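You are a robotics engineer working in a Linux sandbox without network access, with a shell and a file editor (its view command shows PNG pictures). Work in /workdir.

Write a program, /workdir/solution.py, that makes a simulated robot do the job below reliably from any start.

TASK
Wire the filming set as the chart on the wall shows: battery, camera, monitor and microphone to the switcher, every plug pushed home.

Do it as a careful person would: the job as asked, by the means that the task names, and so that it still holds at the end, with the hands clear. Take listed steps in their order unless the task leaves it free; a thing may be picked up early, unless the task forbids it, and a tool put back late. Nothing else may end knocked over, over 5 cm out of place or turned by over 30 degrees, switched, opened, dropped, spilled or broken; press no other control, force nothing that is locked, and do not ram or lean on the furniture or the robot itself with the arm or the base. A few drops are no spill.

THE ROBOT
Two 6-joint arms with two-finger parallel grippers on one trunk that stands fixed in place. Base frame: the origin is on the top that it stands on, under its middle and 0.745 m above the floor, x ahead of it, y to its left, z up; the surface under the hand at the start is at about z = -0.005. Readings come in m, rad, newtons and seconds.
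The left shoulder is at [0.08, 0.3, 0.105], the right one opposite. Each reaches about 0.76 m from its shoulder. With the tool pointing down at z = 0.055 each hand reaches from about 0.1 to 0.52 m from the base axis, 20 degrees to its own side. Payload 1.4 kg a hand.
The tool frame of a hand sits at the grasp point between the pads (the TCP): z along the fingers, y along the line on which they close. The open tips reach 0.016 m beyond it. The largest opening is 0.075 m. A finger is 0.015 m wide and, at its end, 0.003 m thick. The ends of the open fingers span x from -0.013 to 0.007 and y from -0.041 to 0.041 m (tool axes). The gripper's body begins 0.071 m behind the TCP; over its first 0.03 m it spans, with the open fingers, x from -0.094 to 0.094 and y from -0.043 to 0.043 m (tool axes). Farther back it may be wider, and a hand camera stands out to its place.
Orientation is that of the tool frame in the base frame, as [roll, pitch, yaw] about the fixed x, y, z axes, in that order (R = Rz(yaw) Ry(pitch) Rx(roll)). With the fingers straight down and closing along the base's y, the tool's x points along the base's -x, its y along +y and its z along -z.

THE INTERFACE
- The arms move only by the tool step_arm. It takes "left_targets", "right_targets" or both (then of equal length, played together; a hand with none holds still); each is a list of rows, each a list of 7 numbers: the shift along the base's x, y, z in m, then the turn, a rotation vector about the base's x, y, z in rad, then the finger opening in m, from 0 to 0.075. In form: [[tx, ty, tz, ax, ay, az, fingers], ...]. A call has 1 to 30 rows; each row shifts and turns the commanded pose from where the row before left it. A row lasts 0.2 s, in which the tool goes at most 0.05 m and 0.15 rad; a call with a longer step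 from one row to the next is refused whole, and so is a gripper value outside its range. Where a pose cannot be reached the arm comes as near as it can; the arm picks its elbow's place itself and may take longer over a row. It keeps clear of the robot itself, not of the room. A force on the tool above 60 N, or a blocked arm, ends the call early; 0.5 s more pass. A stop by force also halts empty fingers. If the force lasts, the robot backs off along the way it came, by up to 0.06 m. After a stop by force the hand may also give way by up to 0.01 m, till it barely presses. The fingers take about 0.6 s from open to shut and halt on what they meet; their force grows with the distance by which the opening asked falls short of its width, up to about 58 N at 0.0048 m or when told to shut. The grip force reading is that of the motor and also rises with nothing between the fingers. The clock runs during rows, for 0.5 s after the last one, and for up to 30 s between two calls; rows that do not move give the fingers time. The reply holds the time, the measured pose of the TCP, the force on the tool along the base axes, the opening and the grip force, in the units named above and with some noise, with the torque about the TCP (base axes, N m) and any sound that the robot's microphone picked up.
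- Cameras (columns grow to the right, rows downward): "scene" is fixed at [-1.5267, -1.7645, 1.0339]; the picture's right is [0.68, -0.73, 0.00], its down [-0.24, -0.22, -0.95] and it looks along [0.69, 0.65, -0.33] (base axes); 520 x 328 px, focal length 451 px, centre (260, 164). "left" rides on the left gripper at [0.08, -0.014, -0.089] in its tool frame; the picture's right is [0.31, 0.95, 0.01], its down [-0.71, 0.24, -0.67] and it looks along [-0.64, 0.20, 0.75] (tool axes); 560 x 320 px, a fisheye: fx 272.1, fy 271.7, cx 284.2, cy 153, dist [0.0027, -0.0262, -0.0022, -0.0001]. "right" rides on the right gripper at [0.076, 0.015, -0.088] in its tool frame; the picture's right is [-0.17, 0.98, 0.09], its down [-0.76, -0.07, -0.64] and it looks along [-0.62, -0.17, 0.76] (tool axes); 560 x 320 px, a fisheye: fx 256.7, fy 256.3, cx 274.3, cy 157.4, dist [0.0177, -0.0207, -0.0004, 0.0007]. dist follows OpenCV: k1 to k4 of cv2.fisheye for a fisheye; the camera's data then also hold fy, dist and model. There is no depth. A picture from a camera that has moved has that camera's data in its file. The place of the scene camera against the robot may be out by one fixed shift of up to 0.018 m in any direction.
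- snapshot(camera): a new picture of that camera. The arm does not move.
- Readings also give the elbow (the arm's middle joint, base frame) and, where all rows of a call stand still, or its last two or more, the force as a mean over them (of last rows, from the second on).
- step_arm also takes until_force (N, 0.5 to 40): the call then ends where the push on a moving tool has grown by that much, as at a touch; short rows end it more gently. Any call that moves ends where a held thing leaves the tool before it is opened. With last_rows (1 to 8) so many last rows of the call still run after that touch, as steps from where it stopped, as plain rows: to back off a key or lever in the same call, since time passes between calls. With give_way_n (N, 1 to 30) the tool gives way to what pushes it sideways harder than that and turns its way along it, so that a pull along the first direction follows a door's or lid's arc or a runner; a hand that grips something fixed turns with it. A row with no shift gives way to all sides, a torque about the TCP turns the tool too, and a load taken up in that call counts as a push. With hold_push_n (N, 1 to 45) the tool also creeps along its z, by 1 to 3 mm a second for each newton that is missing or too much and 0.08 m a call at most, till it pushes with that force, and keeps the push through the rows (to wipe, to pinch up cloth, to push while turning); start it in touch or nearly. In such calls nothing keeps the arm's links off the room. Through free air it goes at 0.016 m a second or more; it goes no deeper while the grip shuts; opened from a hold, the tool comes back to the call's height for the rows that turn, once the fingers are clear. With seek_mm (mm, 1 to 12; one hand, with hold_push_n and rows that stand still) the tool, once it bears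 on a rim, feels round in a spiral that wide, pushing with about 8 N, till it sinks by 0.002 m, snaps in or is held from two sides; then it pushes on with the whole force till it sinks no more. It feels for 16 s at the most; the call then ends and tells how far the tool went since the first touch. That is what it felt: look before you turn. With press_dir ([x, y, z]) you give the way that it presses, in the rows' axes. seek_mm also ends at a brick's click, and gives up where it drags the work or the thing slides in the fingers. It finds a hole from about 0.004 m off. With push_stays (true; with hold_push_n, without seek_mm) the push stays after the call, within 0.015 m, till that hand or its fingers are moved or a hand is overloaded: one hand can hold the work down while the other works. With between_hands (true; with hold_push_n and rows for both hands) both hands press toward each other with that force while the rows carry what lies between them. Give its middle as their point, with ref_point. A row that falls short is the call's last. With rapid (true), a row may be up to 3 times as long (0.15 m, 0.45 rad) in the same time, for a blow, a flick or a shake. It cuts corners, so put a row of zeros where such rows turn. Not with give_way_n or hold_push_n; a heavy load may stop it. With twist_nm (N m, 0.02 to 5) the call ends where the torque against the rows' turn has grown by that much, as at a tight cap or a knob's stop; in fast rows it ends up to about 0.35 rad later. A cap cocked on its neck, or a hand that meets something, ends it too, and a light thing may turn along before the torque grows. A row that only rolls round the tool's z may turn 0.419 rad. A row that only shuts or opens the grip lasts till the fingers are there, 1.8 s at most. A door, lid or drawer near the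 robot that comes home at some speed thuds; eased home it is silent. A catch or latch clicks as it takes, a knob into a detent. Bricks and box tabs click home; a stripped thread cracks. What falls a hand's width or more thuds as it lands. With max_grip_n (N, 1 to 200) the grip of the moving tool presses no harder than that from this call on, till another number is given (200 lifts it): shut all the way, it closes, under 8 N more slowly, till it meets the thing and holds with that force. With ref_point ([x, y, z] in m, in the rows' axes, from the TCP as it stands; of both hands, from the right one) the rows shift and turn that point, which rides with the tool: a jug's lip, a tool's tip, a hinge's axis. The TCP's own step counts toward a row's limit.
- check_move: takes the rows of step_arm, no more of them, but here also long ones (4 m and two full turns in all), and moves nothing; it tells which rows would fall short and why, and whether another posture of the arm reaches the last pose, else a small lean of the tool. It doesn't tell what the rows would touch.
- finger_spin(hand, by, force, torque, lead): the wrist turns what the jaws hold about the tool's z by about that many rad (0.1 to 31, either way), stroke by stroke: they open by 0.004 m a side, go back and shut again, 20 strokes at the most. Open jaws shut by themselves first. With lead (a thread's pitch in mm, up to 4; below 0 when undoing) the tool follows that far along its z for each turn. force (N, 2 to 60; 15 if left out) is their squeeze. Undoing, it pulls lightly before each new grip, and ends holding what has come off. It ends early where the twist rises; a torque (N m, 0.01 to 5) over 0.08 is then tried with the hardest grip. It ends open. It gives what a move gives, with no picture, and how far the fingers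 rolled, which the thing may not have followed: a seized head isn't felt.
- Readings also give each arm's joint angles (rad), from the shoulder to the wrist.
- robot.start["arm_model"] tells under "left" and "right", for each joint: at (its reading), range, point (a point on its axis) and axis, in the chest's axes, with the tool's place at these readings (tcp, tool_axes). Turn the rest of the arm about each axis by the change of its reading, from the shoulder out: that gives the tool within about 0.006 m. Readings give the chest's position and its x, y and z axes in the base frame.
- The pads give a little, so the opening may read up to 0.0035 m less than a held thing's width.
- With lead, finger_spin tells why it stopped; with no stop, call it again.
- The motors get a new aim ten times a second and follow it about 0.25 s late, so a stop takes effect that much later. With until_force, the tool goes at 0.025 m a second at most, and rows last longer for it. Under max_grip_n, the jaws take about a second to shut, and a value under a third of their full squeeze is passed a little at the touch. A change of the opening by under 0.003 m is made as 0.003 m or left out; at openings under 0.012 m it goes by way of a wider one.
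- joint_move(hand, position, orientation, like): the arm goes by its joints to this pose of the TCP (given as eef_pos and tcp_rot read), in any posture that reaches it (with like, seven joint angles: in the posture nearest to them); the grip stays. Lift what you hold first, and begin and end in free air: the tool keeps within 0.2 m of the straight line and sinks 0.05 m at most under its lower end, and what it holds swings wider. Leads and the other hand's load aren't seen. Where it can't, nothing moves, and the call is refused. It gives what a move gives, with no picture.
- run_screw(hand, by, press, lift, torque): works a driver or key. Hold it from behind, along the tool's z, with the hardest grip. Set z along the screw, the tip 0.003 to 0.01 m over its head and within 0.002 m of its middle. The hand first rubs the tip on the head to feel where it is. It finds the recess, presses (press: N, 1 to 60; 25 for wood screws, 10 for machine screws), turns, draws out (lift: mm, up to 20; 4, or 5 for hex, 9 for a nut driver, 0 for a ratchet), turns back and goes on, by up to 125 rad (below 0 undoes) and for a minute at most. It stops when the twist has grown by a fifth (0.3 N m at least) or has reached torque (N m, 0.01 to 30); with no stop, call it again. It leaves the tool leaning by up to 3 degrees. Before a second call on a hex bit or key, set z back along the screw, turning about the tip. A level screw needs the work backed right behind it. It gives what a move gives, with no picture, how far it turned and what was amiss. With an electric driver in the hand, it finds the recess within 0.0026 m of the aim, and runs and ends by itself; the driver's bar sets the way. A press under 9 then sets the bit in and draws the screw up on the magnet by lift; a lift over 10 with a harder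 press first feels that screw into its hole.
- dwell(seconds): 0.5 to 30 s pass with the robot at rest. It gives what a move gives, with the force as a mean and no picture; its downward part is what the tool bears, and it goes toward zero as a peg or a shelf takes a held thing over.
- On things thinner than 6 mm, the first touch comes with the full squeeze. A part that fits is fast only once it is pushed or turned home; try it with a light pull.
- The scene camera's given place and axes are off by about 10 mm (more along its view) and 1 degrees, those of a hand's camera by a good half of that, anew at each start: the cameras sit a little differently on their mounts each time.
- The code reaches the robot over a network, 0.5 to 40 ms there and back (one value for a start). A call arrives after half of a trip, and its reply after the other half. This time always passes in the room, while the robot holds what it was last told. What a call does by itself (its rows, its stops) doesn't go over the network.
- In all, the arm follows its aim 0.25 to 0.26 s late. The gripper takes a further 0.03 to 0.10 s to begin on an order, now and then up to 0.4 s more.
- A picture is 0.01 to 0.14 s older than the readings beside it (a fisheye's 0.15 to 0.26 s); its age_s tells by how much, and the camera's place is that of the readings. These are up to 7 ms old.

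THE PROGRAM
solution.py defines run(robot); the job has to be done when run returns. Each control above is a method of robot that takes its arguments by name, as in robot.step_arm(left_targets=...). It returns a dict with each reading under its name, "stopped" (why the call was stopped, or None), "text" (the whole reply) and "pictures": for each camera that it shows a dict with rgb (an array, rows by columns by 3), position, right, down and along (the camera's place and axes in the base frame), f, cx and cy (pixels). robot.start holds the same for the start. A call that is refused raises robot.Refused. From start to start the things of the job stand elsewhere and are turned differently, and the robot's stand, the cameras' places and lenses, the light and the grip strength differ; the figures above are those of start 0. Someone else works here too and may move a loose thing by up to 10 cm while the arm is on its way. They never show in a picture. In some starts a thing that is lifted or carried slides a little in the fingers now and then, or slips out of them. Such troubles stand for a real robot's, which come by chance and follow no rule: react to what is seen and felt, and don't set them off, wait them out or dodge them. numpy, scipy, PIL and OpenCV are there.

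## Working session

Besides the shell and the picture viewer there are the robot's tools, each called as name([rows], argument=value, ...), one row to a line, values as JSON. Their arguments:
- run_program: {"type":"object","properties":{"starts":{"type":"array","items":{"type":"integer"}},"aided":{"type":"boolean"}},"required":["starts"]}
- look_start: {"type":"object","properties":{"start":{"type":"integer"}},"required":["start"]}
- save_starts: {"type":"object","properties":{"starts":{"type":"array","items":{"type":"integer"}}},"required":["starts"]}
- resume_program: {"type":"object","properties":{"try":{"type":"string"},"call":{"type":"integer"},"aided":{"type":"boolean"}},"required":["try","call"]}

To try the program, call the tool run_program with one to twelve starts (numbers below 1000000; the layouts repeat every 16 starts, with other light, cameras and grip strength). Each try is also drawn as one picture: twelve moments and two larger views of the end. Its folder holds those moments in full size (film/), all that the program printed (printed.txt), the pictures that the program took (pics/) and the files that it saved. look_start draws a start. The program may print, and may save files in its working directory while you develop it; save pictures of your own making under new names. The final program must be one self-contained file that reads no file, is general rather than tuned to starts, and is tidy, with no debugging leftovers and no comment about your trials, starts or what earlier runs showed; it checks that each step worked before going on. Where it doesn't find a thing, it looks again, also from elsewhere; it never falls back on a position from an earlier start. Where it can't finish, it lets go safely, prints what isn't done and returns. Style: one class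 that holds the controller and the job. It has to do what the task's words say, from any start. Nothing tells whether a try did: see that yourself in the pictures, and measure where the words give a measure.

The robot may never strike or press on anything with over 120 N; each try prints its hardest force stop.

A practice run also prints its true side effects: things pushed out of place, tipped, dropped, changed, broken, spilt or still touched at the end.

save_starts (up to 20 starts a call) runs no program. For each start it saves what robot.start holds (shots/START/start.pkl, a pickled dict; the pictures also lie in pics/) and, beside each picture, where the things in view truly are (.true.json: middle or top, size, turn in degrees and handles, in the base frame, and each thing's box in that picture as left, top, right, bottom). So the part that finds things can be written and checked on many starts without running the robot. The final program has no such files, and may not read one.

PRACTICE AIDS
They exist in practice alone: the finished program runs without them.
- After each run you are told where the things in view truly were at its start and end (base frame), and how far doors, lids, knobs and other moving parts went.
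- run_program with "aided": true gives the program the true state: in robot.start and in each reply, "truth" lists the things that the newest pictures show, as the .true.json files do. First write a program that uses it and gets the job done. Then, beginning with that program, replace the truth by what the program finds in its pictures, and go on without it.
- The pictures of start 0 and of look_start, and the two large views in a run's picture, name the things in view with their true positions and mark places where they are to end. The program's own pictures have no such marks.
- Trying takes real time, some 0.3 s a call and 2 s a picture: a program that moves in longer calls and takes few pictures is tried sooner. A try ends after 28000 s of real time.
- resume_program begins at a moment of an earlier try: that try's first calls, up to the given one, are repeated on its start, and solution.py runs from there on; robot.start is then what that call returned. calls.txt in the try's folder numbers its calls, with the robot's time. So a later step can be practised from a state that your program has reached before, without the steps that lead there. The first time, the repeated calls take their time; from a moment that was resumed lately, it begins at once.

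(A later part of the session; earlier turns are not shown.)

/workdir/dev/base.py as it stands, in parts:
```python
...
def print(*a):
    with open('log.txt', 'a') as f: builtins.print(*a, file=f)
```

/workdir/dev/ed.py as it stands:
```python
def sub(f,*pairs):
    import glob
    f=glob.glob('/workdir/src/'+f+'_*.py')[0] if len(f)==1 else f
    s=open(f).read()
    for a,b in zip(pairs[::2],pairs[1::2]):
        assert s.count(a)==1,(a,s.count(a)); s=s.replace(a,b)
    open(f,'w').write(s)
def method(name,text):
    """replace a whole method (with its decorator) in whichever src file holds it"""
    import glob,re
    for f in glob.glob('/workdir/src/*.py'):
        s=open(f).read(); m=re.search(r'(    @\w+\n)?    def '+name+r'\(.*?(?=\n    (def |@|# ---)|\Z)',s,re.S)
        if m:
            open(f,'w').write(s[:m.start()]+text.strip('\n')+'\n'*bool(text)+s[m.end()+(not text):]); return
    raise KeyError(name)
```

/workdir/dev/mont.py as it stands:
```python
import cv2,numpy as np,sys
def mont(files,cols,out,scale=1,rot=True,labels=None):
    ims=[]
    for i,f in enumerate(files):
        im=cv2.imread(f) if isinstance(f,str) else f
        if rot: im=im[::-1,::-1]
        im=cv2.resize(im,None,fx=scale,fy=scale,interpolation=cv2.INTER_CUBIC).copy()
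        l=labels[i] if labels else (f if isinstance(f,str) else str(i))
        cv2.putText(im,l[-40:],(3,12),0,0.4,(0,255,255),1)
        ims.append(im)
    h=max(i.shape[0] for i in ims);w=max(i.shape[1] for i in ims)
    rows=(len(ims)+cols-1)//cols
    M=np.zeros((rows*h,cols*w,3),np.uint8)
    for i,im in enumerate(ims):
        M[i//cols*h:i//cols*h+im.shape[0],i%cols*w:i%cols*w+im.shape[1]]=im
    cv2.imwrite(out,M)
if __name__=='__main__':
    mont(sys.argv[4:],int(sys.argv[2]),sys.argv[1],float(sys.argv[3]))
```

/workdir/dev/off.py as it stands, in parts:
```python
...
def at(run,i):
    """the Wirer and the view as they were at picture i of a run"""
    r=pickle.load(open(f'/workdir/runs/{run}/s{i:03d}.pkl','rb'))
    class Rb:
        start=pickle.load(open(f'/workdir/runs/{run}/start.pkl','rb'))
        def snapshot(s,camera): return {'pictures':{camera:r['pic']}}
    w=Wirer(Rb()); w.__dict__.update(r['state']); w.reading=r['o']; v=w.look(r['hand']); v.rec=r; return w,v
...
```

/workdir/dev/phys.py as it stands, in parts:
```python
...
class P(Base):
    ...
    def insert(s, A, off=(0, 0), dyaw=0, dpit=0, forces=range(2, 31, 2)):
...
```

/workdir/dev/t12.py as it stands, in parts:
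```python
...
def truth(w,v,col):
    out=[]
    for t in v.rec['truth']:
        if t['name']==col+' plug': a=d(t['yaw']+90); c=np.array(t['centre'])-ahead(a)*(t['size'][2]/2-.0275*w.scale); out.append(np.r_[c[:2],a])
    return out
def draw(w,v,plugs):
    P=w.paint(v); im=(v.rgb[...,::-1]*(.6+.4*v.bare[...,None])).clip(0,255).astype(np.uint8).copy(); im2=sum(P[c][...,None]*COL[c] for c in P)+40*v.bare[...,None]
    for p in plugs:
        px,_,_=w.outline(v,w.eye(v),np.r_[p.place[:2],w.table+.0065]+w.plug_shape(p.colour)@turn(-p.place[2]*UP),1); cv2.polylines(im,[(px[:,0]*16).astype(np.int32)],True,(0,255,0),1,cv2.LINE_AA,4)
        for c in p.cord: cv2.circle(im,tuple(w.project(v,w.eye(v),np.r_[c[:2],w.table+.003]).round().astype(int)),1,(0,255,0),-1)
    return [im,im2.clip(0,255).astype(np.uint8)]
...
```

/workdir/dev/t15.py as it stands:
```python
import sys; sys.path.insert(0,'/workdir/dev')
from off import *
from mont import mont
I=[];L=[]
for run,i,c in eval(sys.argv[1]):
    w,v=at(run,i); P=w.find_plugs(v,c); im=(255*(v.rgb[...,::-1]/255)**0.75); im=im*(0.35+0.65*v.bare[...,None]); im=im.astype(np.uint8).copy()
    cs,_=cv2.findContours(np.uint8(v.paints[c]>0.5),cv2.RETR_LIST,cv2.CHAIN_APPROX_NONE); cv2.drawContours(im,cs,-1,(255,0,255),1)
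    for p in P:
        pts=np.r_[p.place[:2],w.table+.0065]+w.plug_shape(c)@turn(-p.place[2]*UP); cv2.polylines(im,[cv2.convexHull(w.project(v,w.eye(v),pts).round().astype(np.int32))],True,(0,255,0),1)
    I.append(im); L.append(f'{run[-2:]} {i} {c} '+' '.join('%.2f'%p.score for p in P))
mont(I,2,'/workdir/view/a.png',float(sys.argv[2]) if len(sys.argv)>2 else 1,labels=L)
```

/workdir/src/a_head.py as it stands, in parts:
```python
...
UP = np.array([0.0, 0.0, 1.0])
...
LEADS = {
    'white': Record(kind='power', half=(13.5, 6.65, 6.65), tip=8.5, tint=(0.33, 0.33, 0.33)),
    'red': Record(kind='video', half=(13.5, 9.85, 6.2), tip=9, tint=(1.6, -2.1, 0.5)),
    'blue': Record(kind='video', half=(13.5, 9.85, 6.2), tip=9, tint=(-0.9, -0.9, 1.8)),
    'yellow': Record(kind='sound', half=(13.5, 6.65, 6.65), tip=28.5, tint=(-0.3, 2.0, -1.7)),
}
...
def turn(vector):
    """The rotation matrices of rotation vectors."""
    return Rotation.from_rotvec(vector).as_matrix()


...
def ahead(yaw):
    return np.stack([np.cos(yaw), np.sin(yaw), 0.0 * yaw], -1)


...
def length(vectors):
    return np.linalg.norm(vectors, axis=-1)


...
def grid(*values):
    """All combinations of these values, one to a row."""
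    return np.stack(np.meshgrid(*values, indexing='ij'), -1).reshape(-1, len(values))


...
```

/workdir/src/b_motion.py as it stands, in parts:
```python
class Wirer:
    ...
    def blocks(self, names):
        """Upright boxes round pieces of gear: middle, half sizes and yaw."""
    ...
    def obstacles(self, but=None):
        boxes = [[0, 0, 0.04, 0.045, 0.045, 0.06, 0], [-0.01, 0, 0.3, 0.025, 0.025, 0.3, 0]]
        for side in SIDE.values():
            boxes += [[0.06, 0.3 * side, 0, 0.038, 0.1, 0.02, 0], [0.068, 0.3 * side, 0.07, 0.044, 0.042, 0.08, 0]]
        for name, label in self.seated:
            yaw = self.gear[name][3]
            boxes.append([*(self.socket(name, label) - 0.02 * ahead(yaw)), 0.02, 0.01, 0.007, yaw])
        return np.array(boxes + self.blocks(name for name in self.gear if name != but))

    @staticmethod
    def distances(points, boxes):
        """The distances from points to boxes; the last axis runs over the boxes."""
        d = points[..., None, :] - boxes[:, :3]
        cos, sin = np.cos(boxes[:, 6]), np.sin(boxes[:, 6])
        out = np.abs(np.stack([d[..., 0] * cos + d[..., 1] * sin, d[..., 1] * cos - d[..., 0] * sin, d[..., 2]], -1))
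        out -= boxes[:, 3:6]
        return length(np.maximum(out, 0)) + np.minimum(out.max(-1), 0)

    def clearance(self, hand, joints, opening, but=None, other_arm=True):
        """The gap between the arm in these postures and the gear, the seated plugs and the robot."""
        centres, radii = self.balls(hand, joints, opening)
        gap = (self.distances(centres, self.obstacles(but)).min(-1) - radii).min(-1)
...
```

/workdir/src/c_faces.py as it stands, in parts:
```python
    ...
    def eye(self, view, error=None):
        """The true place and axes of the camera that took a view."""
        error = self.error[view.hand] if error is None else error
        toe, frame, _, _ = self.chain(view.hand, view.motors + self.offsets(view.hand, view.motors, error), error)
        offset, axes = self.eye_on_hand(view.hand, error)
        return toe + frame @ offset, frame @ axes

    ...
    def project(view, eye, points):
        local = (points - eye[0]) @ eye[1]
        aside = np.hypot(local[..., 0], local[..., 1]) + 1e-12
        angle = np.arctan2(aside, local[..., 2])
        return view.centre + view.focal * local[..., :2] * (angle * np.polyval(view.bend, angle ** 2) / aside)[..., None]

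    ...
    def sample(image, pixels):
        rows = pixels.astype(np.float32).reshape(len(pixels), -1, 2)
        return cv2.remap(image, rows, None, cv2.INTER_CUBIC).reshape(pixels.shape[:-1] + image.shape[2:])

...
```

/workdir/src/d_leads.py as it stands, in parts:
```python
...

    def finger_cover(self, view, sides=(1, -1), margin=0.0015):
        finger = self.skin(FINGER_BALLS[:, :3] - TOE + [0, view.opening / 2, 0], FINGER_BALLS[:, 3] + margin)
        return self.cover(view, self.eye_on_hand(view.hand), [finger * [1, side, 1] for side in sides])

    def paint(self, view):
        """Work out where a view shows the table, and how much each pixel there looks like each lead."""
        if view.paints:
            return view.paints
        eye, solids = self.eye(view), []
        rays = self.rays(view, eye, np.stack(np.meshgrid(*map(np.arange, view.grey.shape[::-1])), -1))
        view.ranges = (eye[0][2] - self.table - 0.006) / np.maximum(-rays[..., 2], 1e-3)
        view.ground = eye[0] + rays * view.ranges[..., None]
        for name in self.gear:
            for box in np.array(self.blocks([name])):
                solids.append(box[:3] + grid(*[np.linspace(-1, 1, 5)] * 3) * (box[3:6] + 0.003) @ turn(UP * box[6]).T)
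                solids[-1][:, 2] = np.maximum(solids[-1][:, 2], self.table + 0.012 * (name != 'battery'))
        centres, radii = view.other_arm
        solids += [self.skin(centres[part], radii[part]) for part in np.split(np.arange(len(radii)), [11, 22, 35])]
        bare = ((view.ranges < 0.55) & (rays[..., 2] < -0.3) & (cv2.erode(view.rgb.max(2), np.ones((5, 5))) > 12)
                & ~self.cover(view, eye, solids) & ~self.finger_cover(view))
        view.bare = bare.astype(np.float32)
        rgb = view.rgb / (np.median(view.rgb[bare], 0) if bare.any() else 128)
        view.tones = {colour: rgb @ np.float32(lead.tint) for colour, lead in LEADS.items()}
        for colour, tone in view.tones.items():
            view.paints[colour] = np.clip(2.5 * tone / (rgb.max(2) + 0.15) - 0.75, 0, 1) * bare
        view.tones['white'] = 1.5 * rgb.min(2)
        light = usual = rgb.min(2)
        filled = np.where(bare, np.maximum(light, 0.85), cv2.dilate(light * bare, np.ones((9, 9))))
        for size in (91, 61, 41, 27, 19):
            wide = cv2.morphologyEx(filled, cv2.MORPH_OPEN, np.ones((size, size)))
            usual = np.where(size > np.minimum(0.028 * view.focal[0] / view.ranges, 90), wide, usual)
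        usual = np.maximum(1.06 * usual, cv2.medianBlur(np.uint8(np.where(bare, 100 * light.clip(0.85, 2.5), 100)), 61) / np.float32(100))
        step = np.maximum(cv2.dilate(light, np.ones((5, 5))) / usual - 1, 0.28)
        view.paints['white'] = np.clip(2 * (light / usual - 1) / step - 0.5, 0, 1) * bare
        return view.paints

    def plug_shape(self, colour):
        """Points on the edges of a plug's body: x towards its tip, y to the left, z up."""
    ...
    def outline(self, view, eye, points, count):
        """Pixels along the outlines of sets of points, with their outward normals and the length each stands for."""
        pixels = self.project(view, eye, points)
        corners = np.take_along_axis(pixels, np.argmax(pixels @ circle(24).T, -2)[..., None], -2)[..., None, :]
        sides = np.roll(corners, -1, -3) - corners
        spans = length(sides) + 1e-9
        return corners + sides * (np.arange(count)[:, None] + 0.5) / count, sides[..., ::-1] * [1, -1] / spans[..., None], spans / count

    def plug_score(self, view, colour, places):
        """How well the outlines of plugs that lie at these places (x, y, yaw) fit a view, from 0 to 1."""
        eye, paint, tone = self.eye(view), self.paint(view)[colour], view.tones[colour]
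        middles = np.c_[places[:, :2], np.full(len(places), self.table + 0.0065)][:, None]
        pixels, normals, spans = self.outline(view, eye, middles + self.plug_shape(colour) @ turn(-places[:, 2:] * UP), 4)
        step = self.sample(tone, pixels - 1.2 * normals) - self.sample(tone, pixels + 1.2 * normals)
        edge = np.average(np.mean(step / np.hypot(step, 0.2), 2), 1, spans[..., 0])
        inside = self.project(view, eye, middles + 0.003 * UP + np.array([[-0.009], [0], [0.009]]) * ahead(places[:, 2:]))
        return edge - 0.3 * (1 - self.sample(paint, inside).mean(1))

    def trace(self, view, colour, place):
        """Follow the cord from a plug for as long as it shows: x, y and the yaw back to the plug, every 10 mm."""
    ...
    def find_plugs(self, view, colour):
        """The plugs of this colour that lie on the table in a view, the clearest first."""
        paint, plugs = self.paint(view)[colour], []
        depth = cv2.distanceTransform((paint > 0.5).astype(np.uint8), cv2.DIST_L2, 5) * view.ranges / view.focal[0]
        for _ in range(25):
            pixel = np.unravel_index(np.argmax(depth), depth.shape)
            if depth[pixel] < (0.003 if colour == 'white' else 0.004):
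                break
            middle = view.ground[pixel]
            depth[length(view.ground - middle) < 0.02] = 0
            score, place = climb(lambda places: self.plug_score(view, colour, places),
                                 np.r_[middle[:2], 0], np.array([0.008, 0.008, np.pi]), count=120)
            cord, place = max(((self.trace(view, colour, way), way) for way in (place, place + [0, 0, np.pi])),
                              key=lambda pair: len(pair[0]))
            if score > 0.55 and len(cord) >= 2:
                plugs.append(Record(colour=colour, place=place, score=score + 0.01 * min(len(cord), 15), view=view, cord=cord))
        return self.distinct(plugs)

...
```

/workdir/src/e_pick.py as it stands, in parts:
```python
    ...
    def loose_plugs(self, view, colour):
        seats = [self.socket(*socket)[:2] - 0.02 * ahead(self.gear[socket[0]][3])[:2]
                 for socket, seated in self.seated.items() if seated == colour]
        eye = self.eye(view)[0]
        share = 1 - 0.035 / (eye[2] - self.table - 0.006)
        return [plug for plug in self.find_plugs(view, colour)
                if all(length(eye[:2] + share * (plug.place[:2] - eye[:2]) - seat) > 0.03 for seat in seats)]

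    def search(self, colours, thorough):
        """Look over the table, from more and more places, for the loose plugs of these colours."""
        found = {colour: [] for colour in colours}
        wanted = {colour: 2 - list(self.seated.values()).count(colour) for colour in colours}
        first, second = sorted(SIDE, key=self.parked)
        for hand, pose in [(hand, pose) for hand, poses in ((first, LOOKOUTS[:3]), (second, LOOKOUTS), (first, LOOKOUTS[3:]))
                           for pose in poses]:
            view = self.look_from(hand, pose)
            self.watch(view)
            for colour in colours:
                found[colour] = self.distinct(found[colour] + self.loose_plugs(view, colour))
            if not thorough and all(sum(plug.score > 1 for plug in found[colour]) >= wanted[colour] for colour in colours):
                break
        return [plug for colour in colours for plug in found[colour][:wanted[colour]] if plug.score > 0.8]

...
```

View /workdir/view/lay0.png

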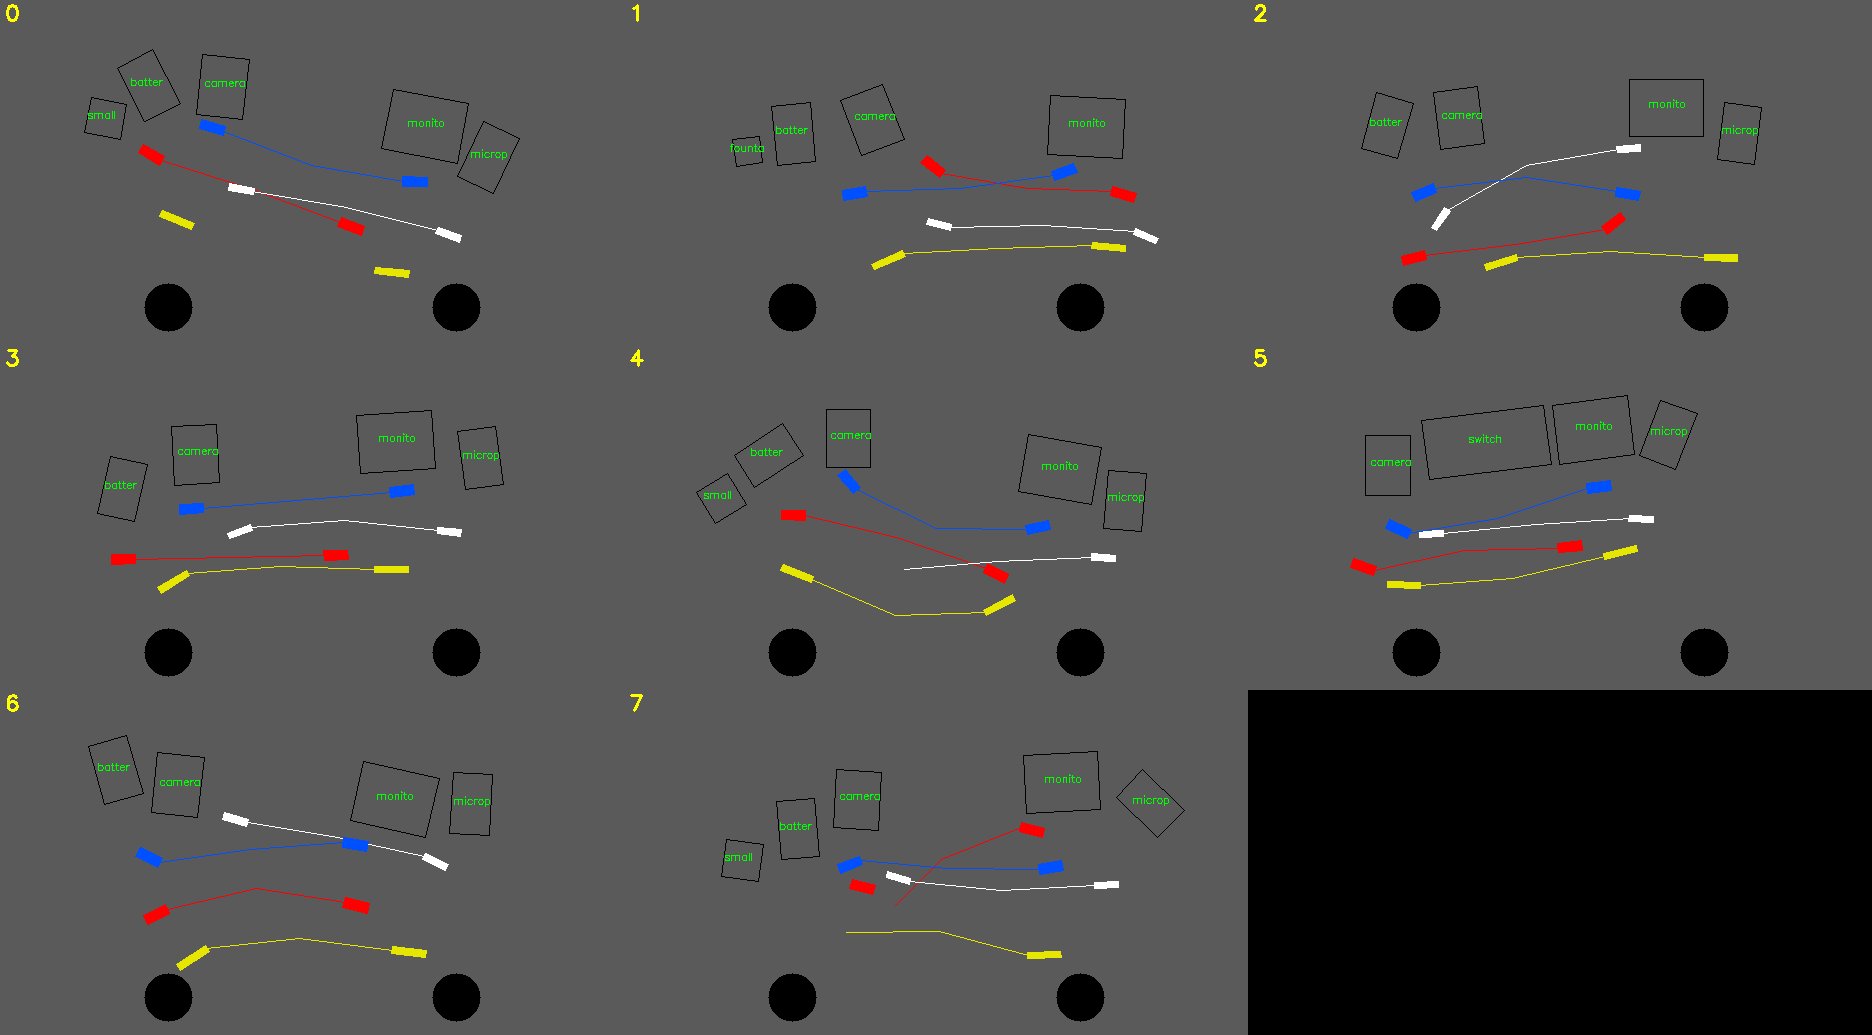

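View /workdir/view/lay1.png

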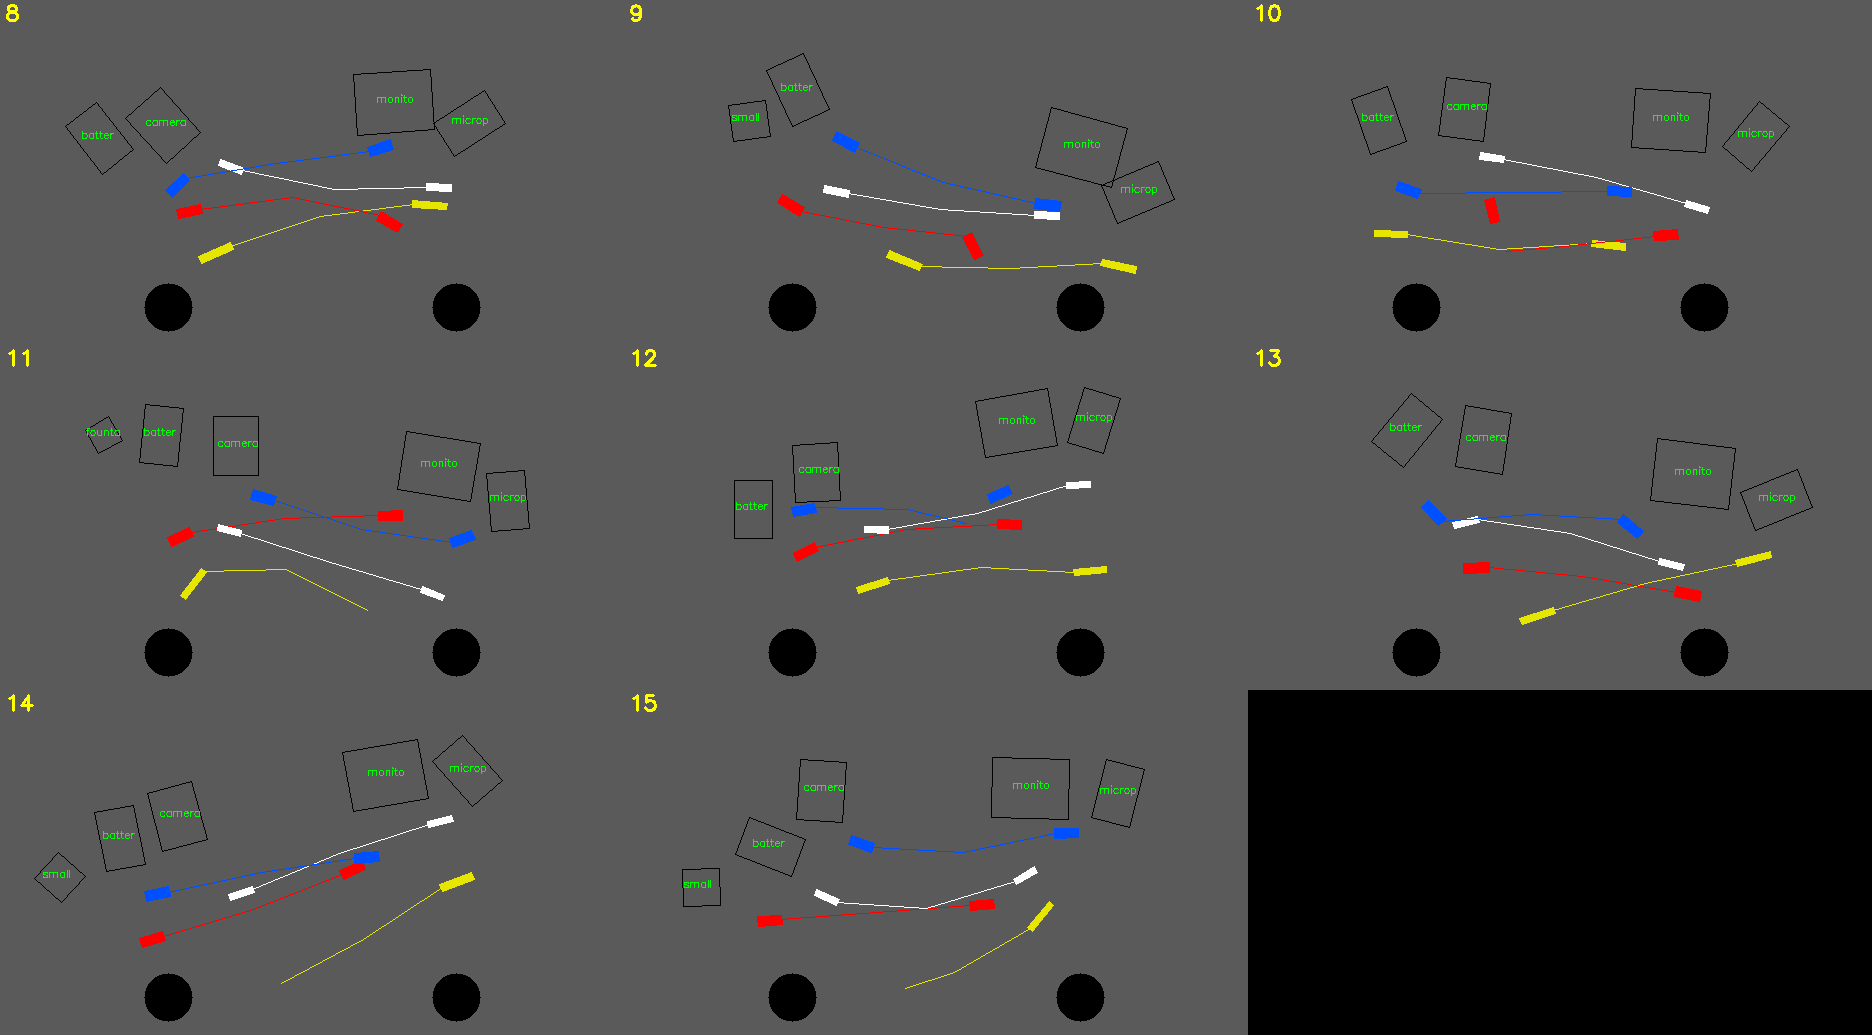

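```bash
cd /workdir; export OMP_NUM_THREADS=1; cat > dev/t16.py <<'E'
import sys; sys.path.insert(0,'/workdir/dev')
from off import *
from t12 import truth,draw
from mont import mont
ims=[];G={c:[] for c in LEADS};lab=[]
for run in sys.argv[2:]:
    for i in eval(sys.argv[1]):
        try: w,v=at(run,i)
        except FileNotFoundError: continue
        if v.rec['tag'] not in('look_from','take') or not w.gear: continue
        s='';A=[]
        for col in LEADS:
            T=[t for t,r in zip(truth(w,v,col),[t for t in v.rec['truth'] if t['name']==col+' plug']) if r['centre'][2]<w.table+.02]; F=[p for p in w.loose_plugs(v,col) if p.score>.8]; A+=F
            for p in F:
                e=min((p.place-t for t in T),key=lambda e:length(e[:2]),default=np.ones(3)); a=(np.degrees(e[2])+180)%360-180
                if length(e[:2])<.015 and abs(a)<20: G[col].append([p.score,length(e[:2])*1e3,a])
                else: s+=' %s X%.2f/%d'%(col[0],p.score,len(p.cord))
            for t in T:
                px=w.project(v,w.eye(v),np.r_[t[:2],w.table+.006]+np.linspace(-.04,.016,6)[:,None]*ahead(t[2]))
                if w.sample(cv2.erode(v.bare,np.ones((9,9))),px).min()>.9 and not any(length(p.place[:2]-t[:2])<.015 for p in F): s+=f' miss {col[0]}'
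        if s: print(run[-2:],i,s,end='; '); ims+=draw(w,v,A); lab+=[f'{run[-2:]} {i}'+s,'']
print()
for c,g in G.items(): print(c,len(g),np.percentile(np.array(g)[:,0],[0,10,50]),np.mean(g,0),np.std(g,0))
if ims: mont(ims[:12],4,'/workdir/view/a.png',.75,labels=lab)
E
python - <<'E'
import sys; sys.path.insert(0,'dev')
from ed import *
sub('d',"np.clip(2.5 * tone / (rgb.max(2) + 0.15) - 0.75, 0, 1) * bare","np.clip(4 * tone / (rgb.max(2) + 0.15) - 0.8, 0, 1) * bare")
E
(python dev/t16.py "list(range(27,50))+[60,71,82]" 018_start0 &  python dev/t16.py "range(25,45)" 018_start10 018_start2; wait)
```

```text
t0 27  w X0.93/5 miss w; t0 32  w X0.82/2; t0 34  y X0.88/26; t0 38  y X1.00/11 miss y; t0 40  w X0.82/3; t0 42  y X0.86/26; t0 44  w X0.81/2; t0 47  w X0.90/6 miss w; t0 49  y X0.97/11 miss y; t0 60  w X0.83/7 miss w; t0 82  miss y; 
white 18 [0.83 0.9  1.05] [ 1.02  4.19 -0.75] [0.08 3.21 3.23]
red 20 [0.82 0.94 1.06] [ 1.04  3.81 -0.09] [0.09 2.45 2.61]
blue 20 [0.85 0.93 1.03] [1.01 3.53 2.31] [0.07 1.92 4.65]
yellow 13 [0.9  0.91 1.02] [1.01 7.91 0.84] [0.08 2.38 1.56]
10 30  miss w; 10 33  miss y; 10 37  miss w; 10 39  w X0.91/3; 10 41  w X0.98/4; t2 26  y X0.84/33; t2 27  w X0.88/12 w X0.82/5 w X0.80/15 y X0.89/27; t2 31  y X0.82/30; t2 32  miss w r X1.02/13 miss r; t2 33  y X1.04/34 y X0.86/30; t2 35  miss b y X0.82/30; t2 36  w X0.88/13 w X0.86/5 w X0.85/11 w X0.83/14 w X0.82/15 w X0.81/8; t2 39  y X0.85/20; t2 41  y X0.93/34 y X0.90/24; t2 43  w X1.09/16 w X0.83/12 miss w y X1.05/10 y X0.85/4 miss y; 
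white 33 [0.82 0.88 1.03] [ 1.02  4.56 -0.98] [0.08 3.71 5.92]
red 30 [0.9  0.96 1.06] [ 1.04  3.49 -1.08] [0.06 2.73 5.22]
blue 25 [0.9  0.93 1.05] [1.03 3.45 0.09] [0.06 1.55 3.7 ]
yellow 24 [0.91 0.97 1.07] [1.06 5.26 0.76] [0.05 3.49 2.34]
```

```bash
cd /workdir; export OMP_NUM_THREADS=1; python dev/t15.py "[('018_start0',38,'yellow'),('018_start0',82,'yellow'),('018_start0',27,'white'),('018_start2',33,'yellow'),('018_start2',36,'white'),('018_start2',43,'white')]"
```

```text
(no output)
```

View /workdir/view/a.png

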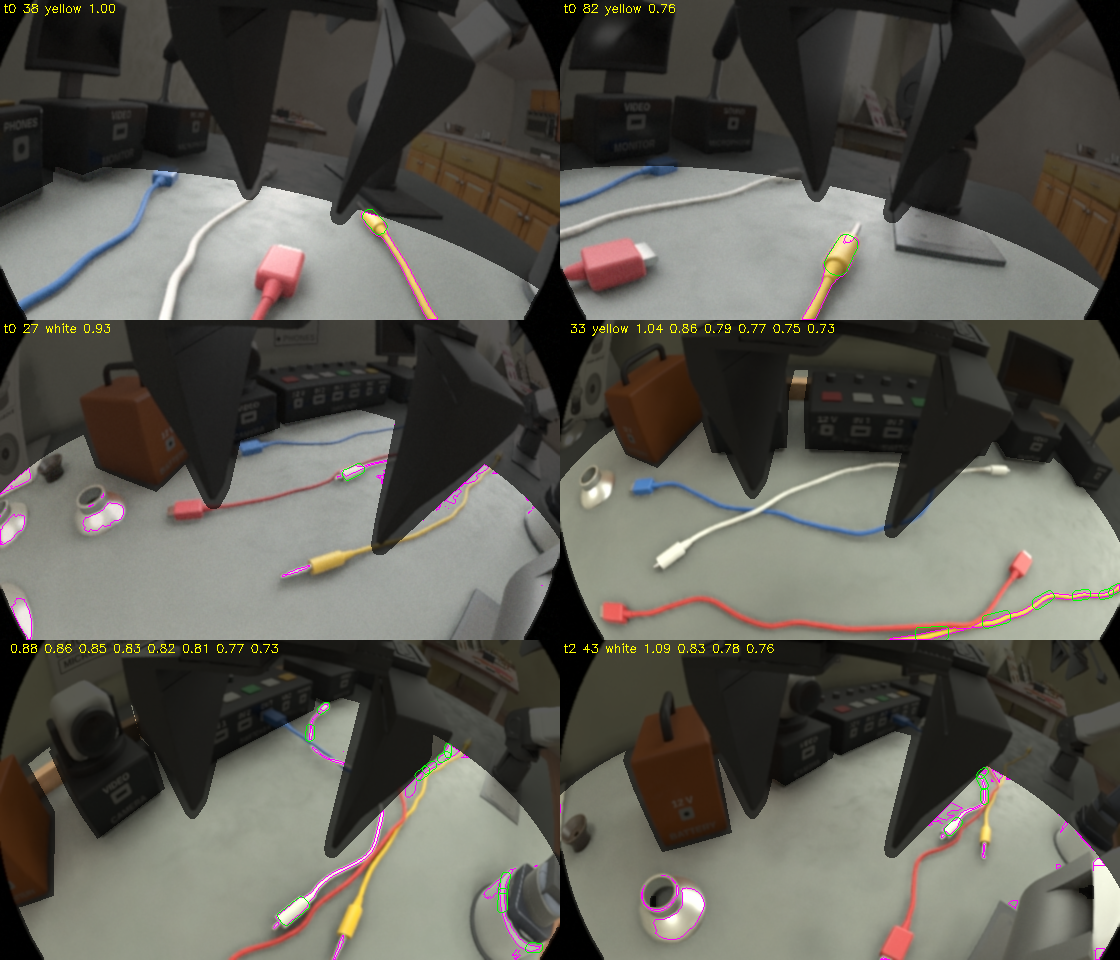

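```bash
cd /workdir; export OMP_NUM_THREADS=1; python - <<'E'
import sys; sys.path.insert(0,'dev')
from ed import *
sub('d',"""        for name in self.gear:
            for box in np.array(self.blocks([name])):
                solids.append(box[:3] + grid(*[np.linspace(-1, 1, 5)] * 3) * (box[3:6] + 0.003) @ turn(UP * box[6]).T)
                solids[-1][:, 2] = np.maximum(solids[-1][:, 2], self.table + 0.012 * (name != 'battery'))
""","""        for boxes, lowest in ((self.obstacles(), 0.012), (self.blocks({'battery'} & set(self.gear)), 0)):
            solids += [np.maximum(self.lattice(np.array(box), 5, 0.003), [-1, -1, self.table + lowest]) for box in boxes]
""","""    def finger_cover(""","""    @staticmethod
    def lattice(box, count, margin=0.0):
        return box[:3] + grid(*[np.linspace(-1, 1, count)] * 3) * (box[3:6] + margin) @ turn(-UP * box[6])

    def finger_cover(""",
"if score > 0.55 and len(cord) >= 2:","if score > 0.6 and len(cord) >= 2:","score + 0.01 * min(len(cord), 15)","score + 0.01 * min(len(cord), 6)")
method('plug_score','''
    def plug_score(self, view, colour, places):
        """How well the outlines of plugs that lie at these places (x, y, yaw) fit a view, from 0 to 1."""
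        eye, paint, tone = self.eye(view), self.paint(view)[colour], view.tones[colour]
        middles = np.c_[places[:, :2], np.full(len(places), self.table + 0.0065)][:, None]
        pixels, normals, spans = self.outline(view, eye, middles + self.plug_shape(colour) @ turn(-places[:, 2:] * UP), 4)
        normals *= max(1.2, 0.0008 * view.focal[0] / length(middles[0, 0] - eye[0]))
        step = self.sample(tone, pixels - normals) - self.sample(tone, pixels + normals)
        filled = self.sample(paint, 0.7 * pixels + 0.3 * self.project(view, eye, middles)[:, None])
        return np.average(np.mean(step / np.hypot(step, 0.15) - 0.5 * (1 - filled), 2), 1, spans[..., 0])
''')
method('loose_plugs','')
sub('e',"self.loose_plugs(view, colour))","self.find_plugs(view, colour))","self.loose_plugs(view, colour)\n","self.find_plugs(view, colour)\n")
sub('dev/t16.py',"w.loose_plugs(v,col) if p.score>.8","w.find_plugs(v,col) if p.score>.7","length(e[:2])<.015","length(e[:2])<.03","t[:2])<.015","t[:2])<.03")
E
(python dev/t16.py "list(range(27,50))+[60,71,82]" 018_start0 017_start3 &  python dev/t16.py "range(25,45)" 018_start10 018_start2; wait)
```

```text
t0 30  w X0.71/3; t0 47  b X0.92/26; t3 39  w X0.82/2; t3 60  w X0.73/6; t3 71  w X0.76/6; 
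white 31 [0.72 0.74 0.83] [0.84 6.34 0.59] [0.08 4.72 2.32]
red 32 [0.86 0.95 1.  ] [ 0.99  4.92 -0.49] [0.04 4.01 3.3 ]
blue 31 [0.77 0.91 0.98] [0.97 4.12 3.27] [0.06 2.16 5.17]
yellow 19 [0.86 0.9  0.97] [0.97 8.78 2.14] [0.05 5.24 1.72]
10 26  miss w; 10 30  miss w; 10 32  miss w; 10 33  miss w miss y; 10 37  miss w; 10 40  miss w; 10 44  miss w; t2 27  w X0.76/11 w X0.75/8 miss w; t2 32  miss w; t2 35  miss b; t2 36  w X0.81/9 w X0.75/12; 
white 27 [0.7  0.71 0.79] [ 0.84  4.29 -0.75] [0.11 3.86 4.12]
red 31 [0.87 0.96 1.01] [ 0.99  3.98 -1.52] [0.04 3.67 5.67]
blue 25 [0.89 0.96 0.99] [ 0.99  3.65 -0.88] [0.03 1.88 4.86]
yellow 26 [0.84 0.91 1.  ] [0.98 6.32 0.96] [0.05 4.86 2.58]
```

```bash
cd /workdir; export OMP_NUM_THREADS=1; python dev/t15.py "[('018_start10',26,'white'),('018_start10',30,'white'),('018_start10',33,'white'),('018_start2',27,'white'),('018_start0',47,'blue'),('017_start3',39,'white')]"
```

```text
(no output)
```

View /workdir/view/a.png

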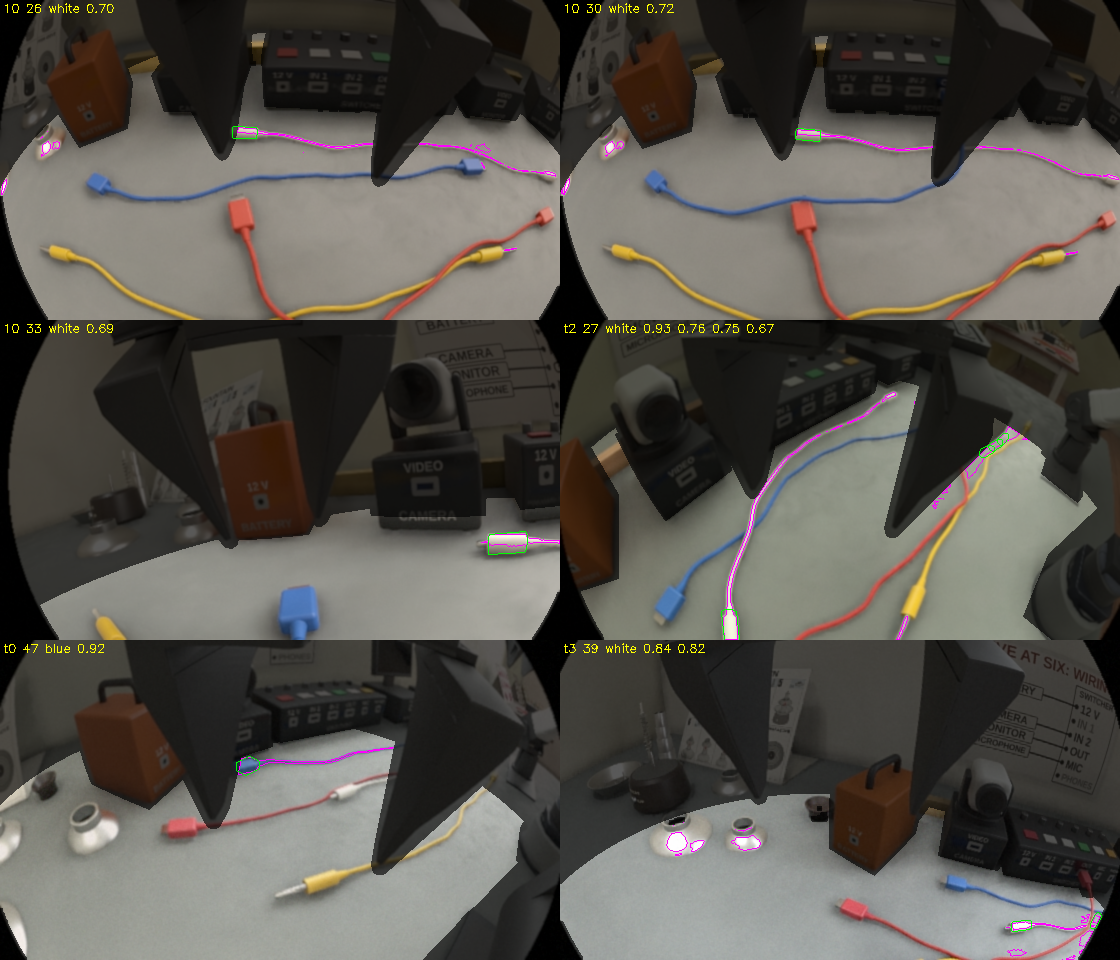

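```bash
cd /workdir; export OMP_NUM_THREADS=1; python - <<'E'
import sys; sys.path.insert(0,'dev')
from ed import *
sub('d',"""        filled = self.sample(paint, 0.7 * pixels + 0.3 * self.project(view, eye, middles)[:, None])
""","""        inward = self.project(view, eye, middles + 0.003 * UP)[:, None] - pixels
        filled = self.sample(paint, pixels + inward * (0.55 if colour == 'white' else 0.3))
""","""        view.tones['white'] = 1.5 * rgb.min(2)
""","","""        view.paints['white'] = np.clip(2""","""        coloured = cv2.dilate(sum(view.paints.values()) - view.paints['white'], np.ones((3, 3)))
        view.tones['white'] = 1.5 * np.where(coloured > 0.3, 1.1 * usual, light)
        view.paints['white'] = np.clip(2""",
"""                plugs.append(Record(colour=colour, place=place, score=score + 0.01 * min(len(cord), 6), view=view, cord=cord))""",
"""                score += 0.01 * min(len(cord), 6) - 0.6 * max(view.ranges[pixel] - 0.3, 0)
                plugs.append(Record(colour=colour, place=place, score=score, view=view, cord=cord))""")
E
(python dev/t16.py "list(range(27,50))+[60,71,82]" 018_start0 017_start3 &  python dev/t16.py "range(25,45)" 018_start10 018_start2; wait)
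```

```text
t0 47  b X0.86/26; 
white 31 [0.71 0.82 0.91] [0.91 6.92 0.52] [0.06 5.18 2.86]
red 34 [0.71 0.89 0.99] [ 0.96  5.03 -0.33] [0.08 3.67 3.57]
blue 31 [0.75 0.89 0.95] [0.94 4.38 2.98] [0.07 2.94 5.3 ]
yellow 19 [0.8  0.85 0.94] [0.94 8.57 1.58] [0.06 4.94 1.68]
10 26  miss w; 10 30  miss w; 10 32  miss w; 10 33  miss y; 10 37  miss w; 10 40  miss w; t2 32  miss w; t2 35  miss r miss b; t2 36  w X0.73/9; 
white 30 [0.76 0.81 0.91] [ 0.9   4.42 -1.02] [0.07 3.91 4.72]
red 30 [0.86 0.95 0.98] [ 0.98  3.71 -1.09] [0.03 3.61 4.31]
blue 25 [0.92 0.95 0.98] [ 0.98  3.59 -0.44] [0.02 1.81 5.32]
yellow 26 [0.76 0.83 0.99] [0.96 6.33 0.59] [0.07 4.97 2.36]
```

```bash
cd /workdir; export OMP_NUM_THREADS=1; cat > /tmp/q.py <<'E'
import sys; sys.path.insert(0,'/workdir/dev')
from off import *
from mont import mont
I=[]
for run,i in (('018_start10',26),('018_start10',32),('018_start2',32)):
    w,v=at(run,i); P=w.find_plugs(v,'white'); print([(p.place,p.score) for p in P])
    I+=[np.uint8(v.rgb[...,::-1]),cv2.cvtColor(np.uint8(np.clip(v.tones['white']*100,0,255)),cv2.COLOR_GRAY2BGR),cv2.cvtColor(np.uint8(v.paints['white']*200+50*v.bare),cv2.COLOR_GRAY2BGR)]
mont(I,3,'/workdir/view/a.png',0.9)
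E
python /tmp/q.py
```

```text
[(array([0.37, 0.15, 1.38]), np.float64(0.8580128801081544))]
[(array([0.37, 0.14, 1.37]), np.float64(0.8190470927673725))]
[]
```

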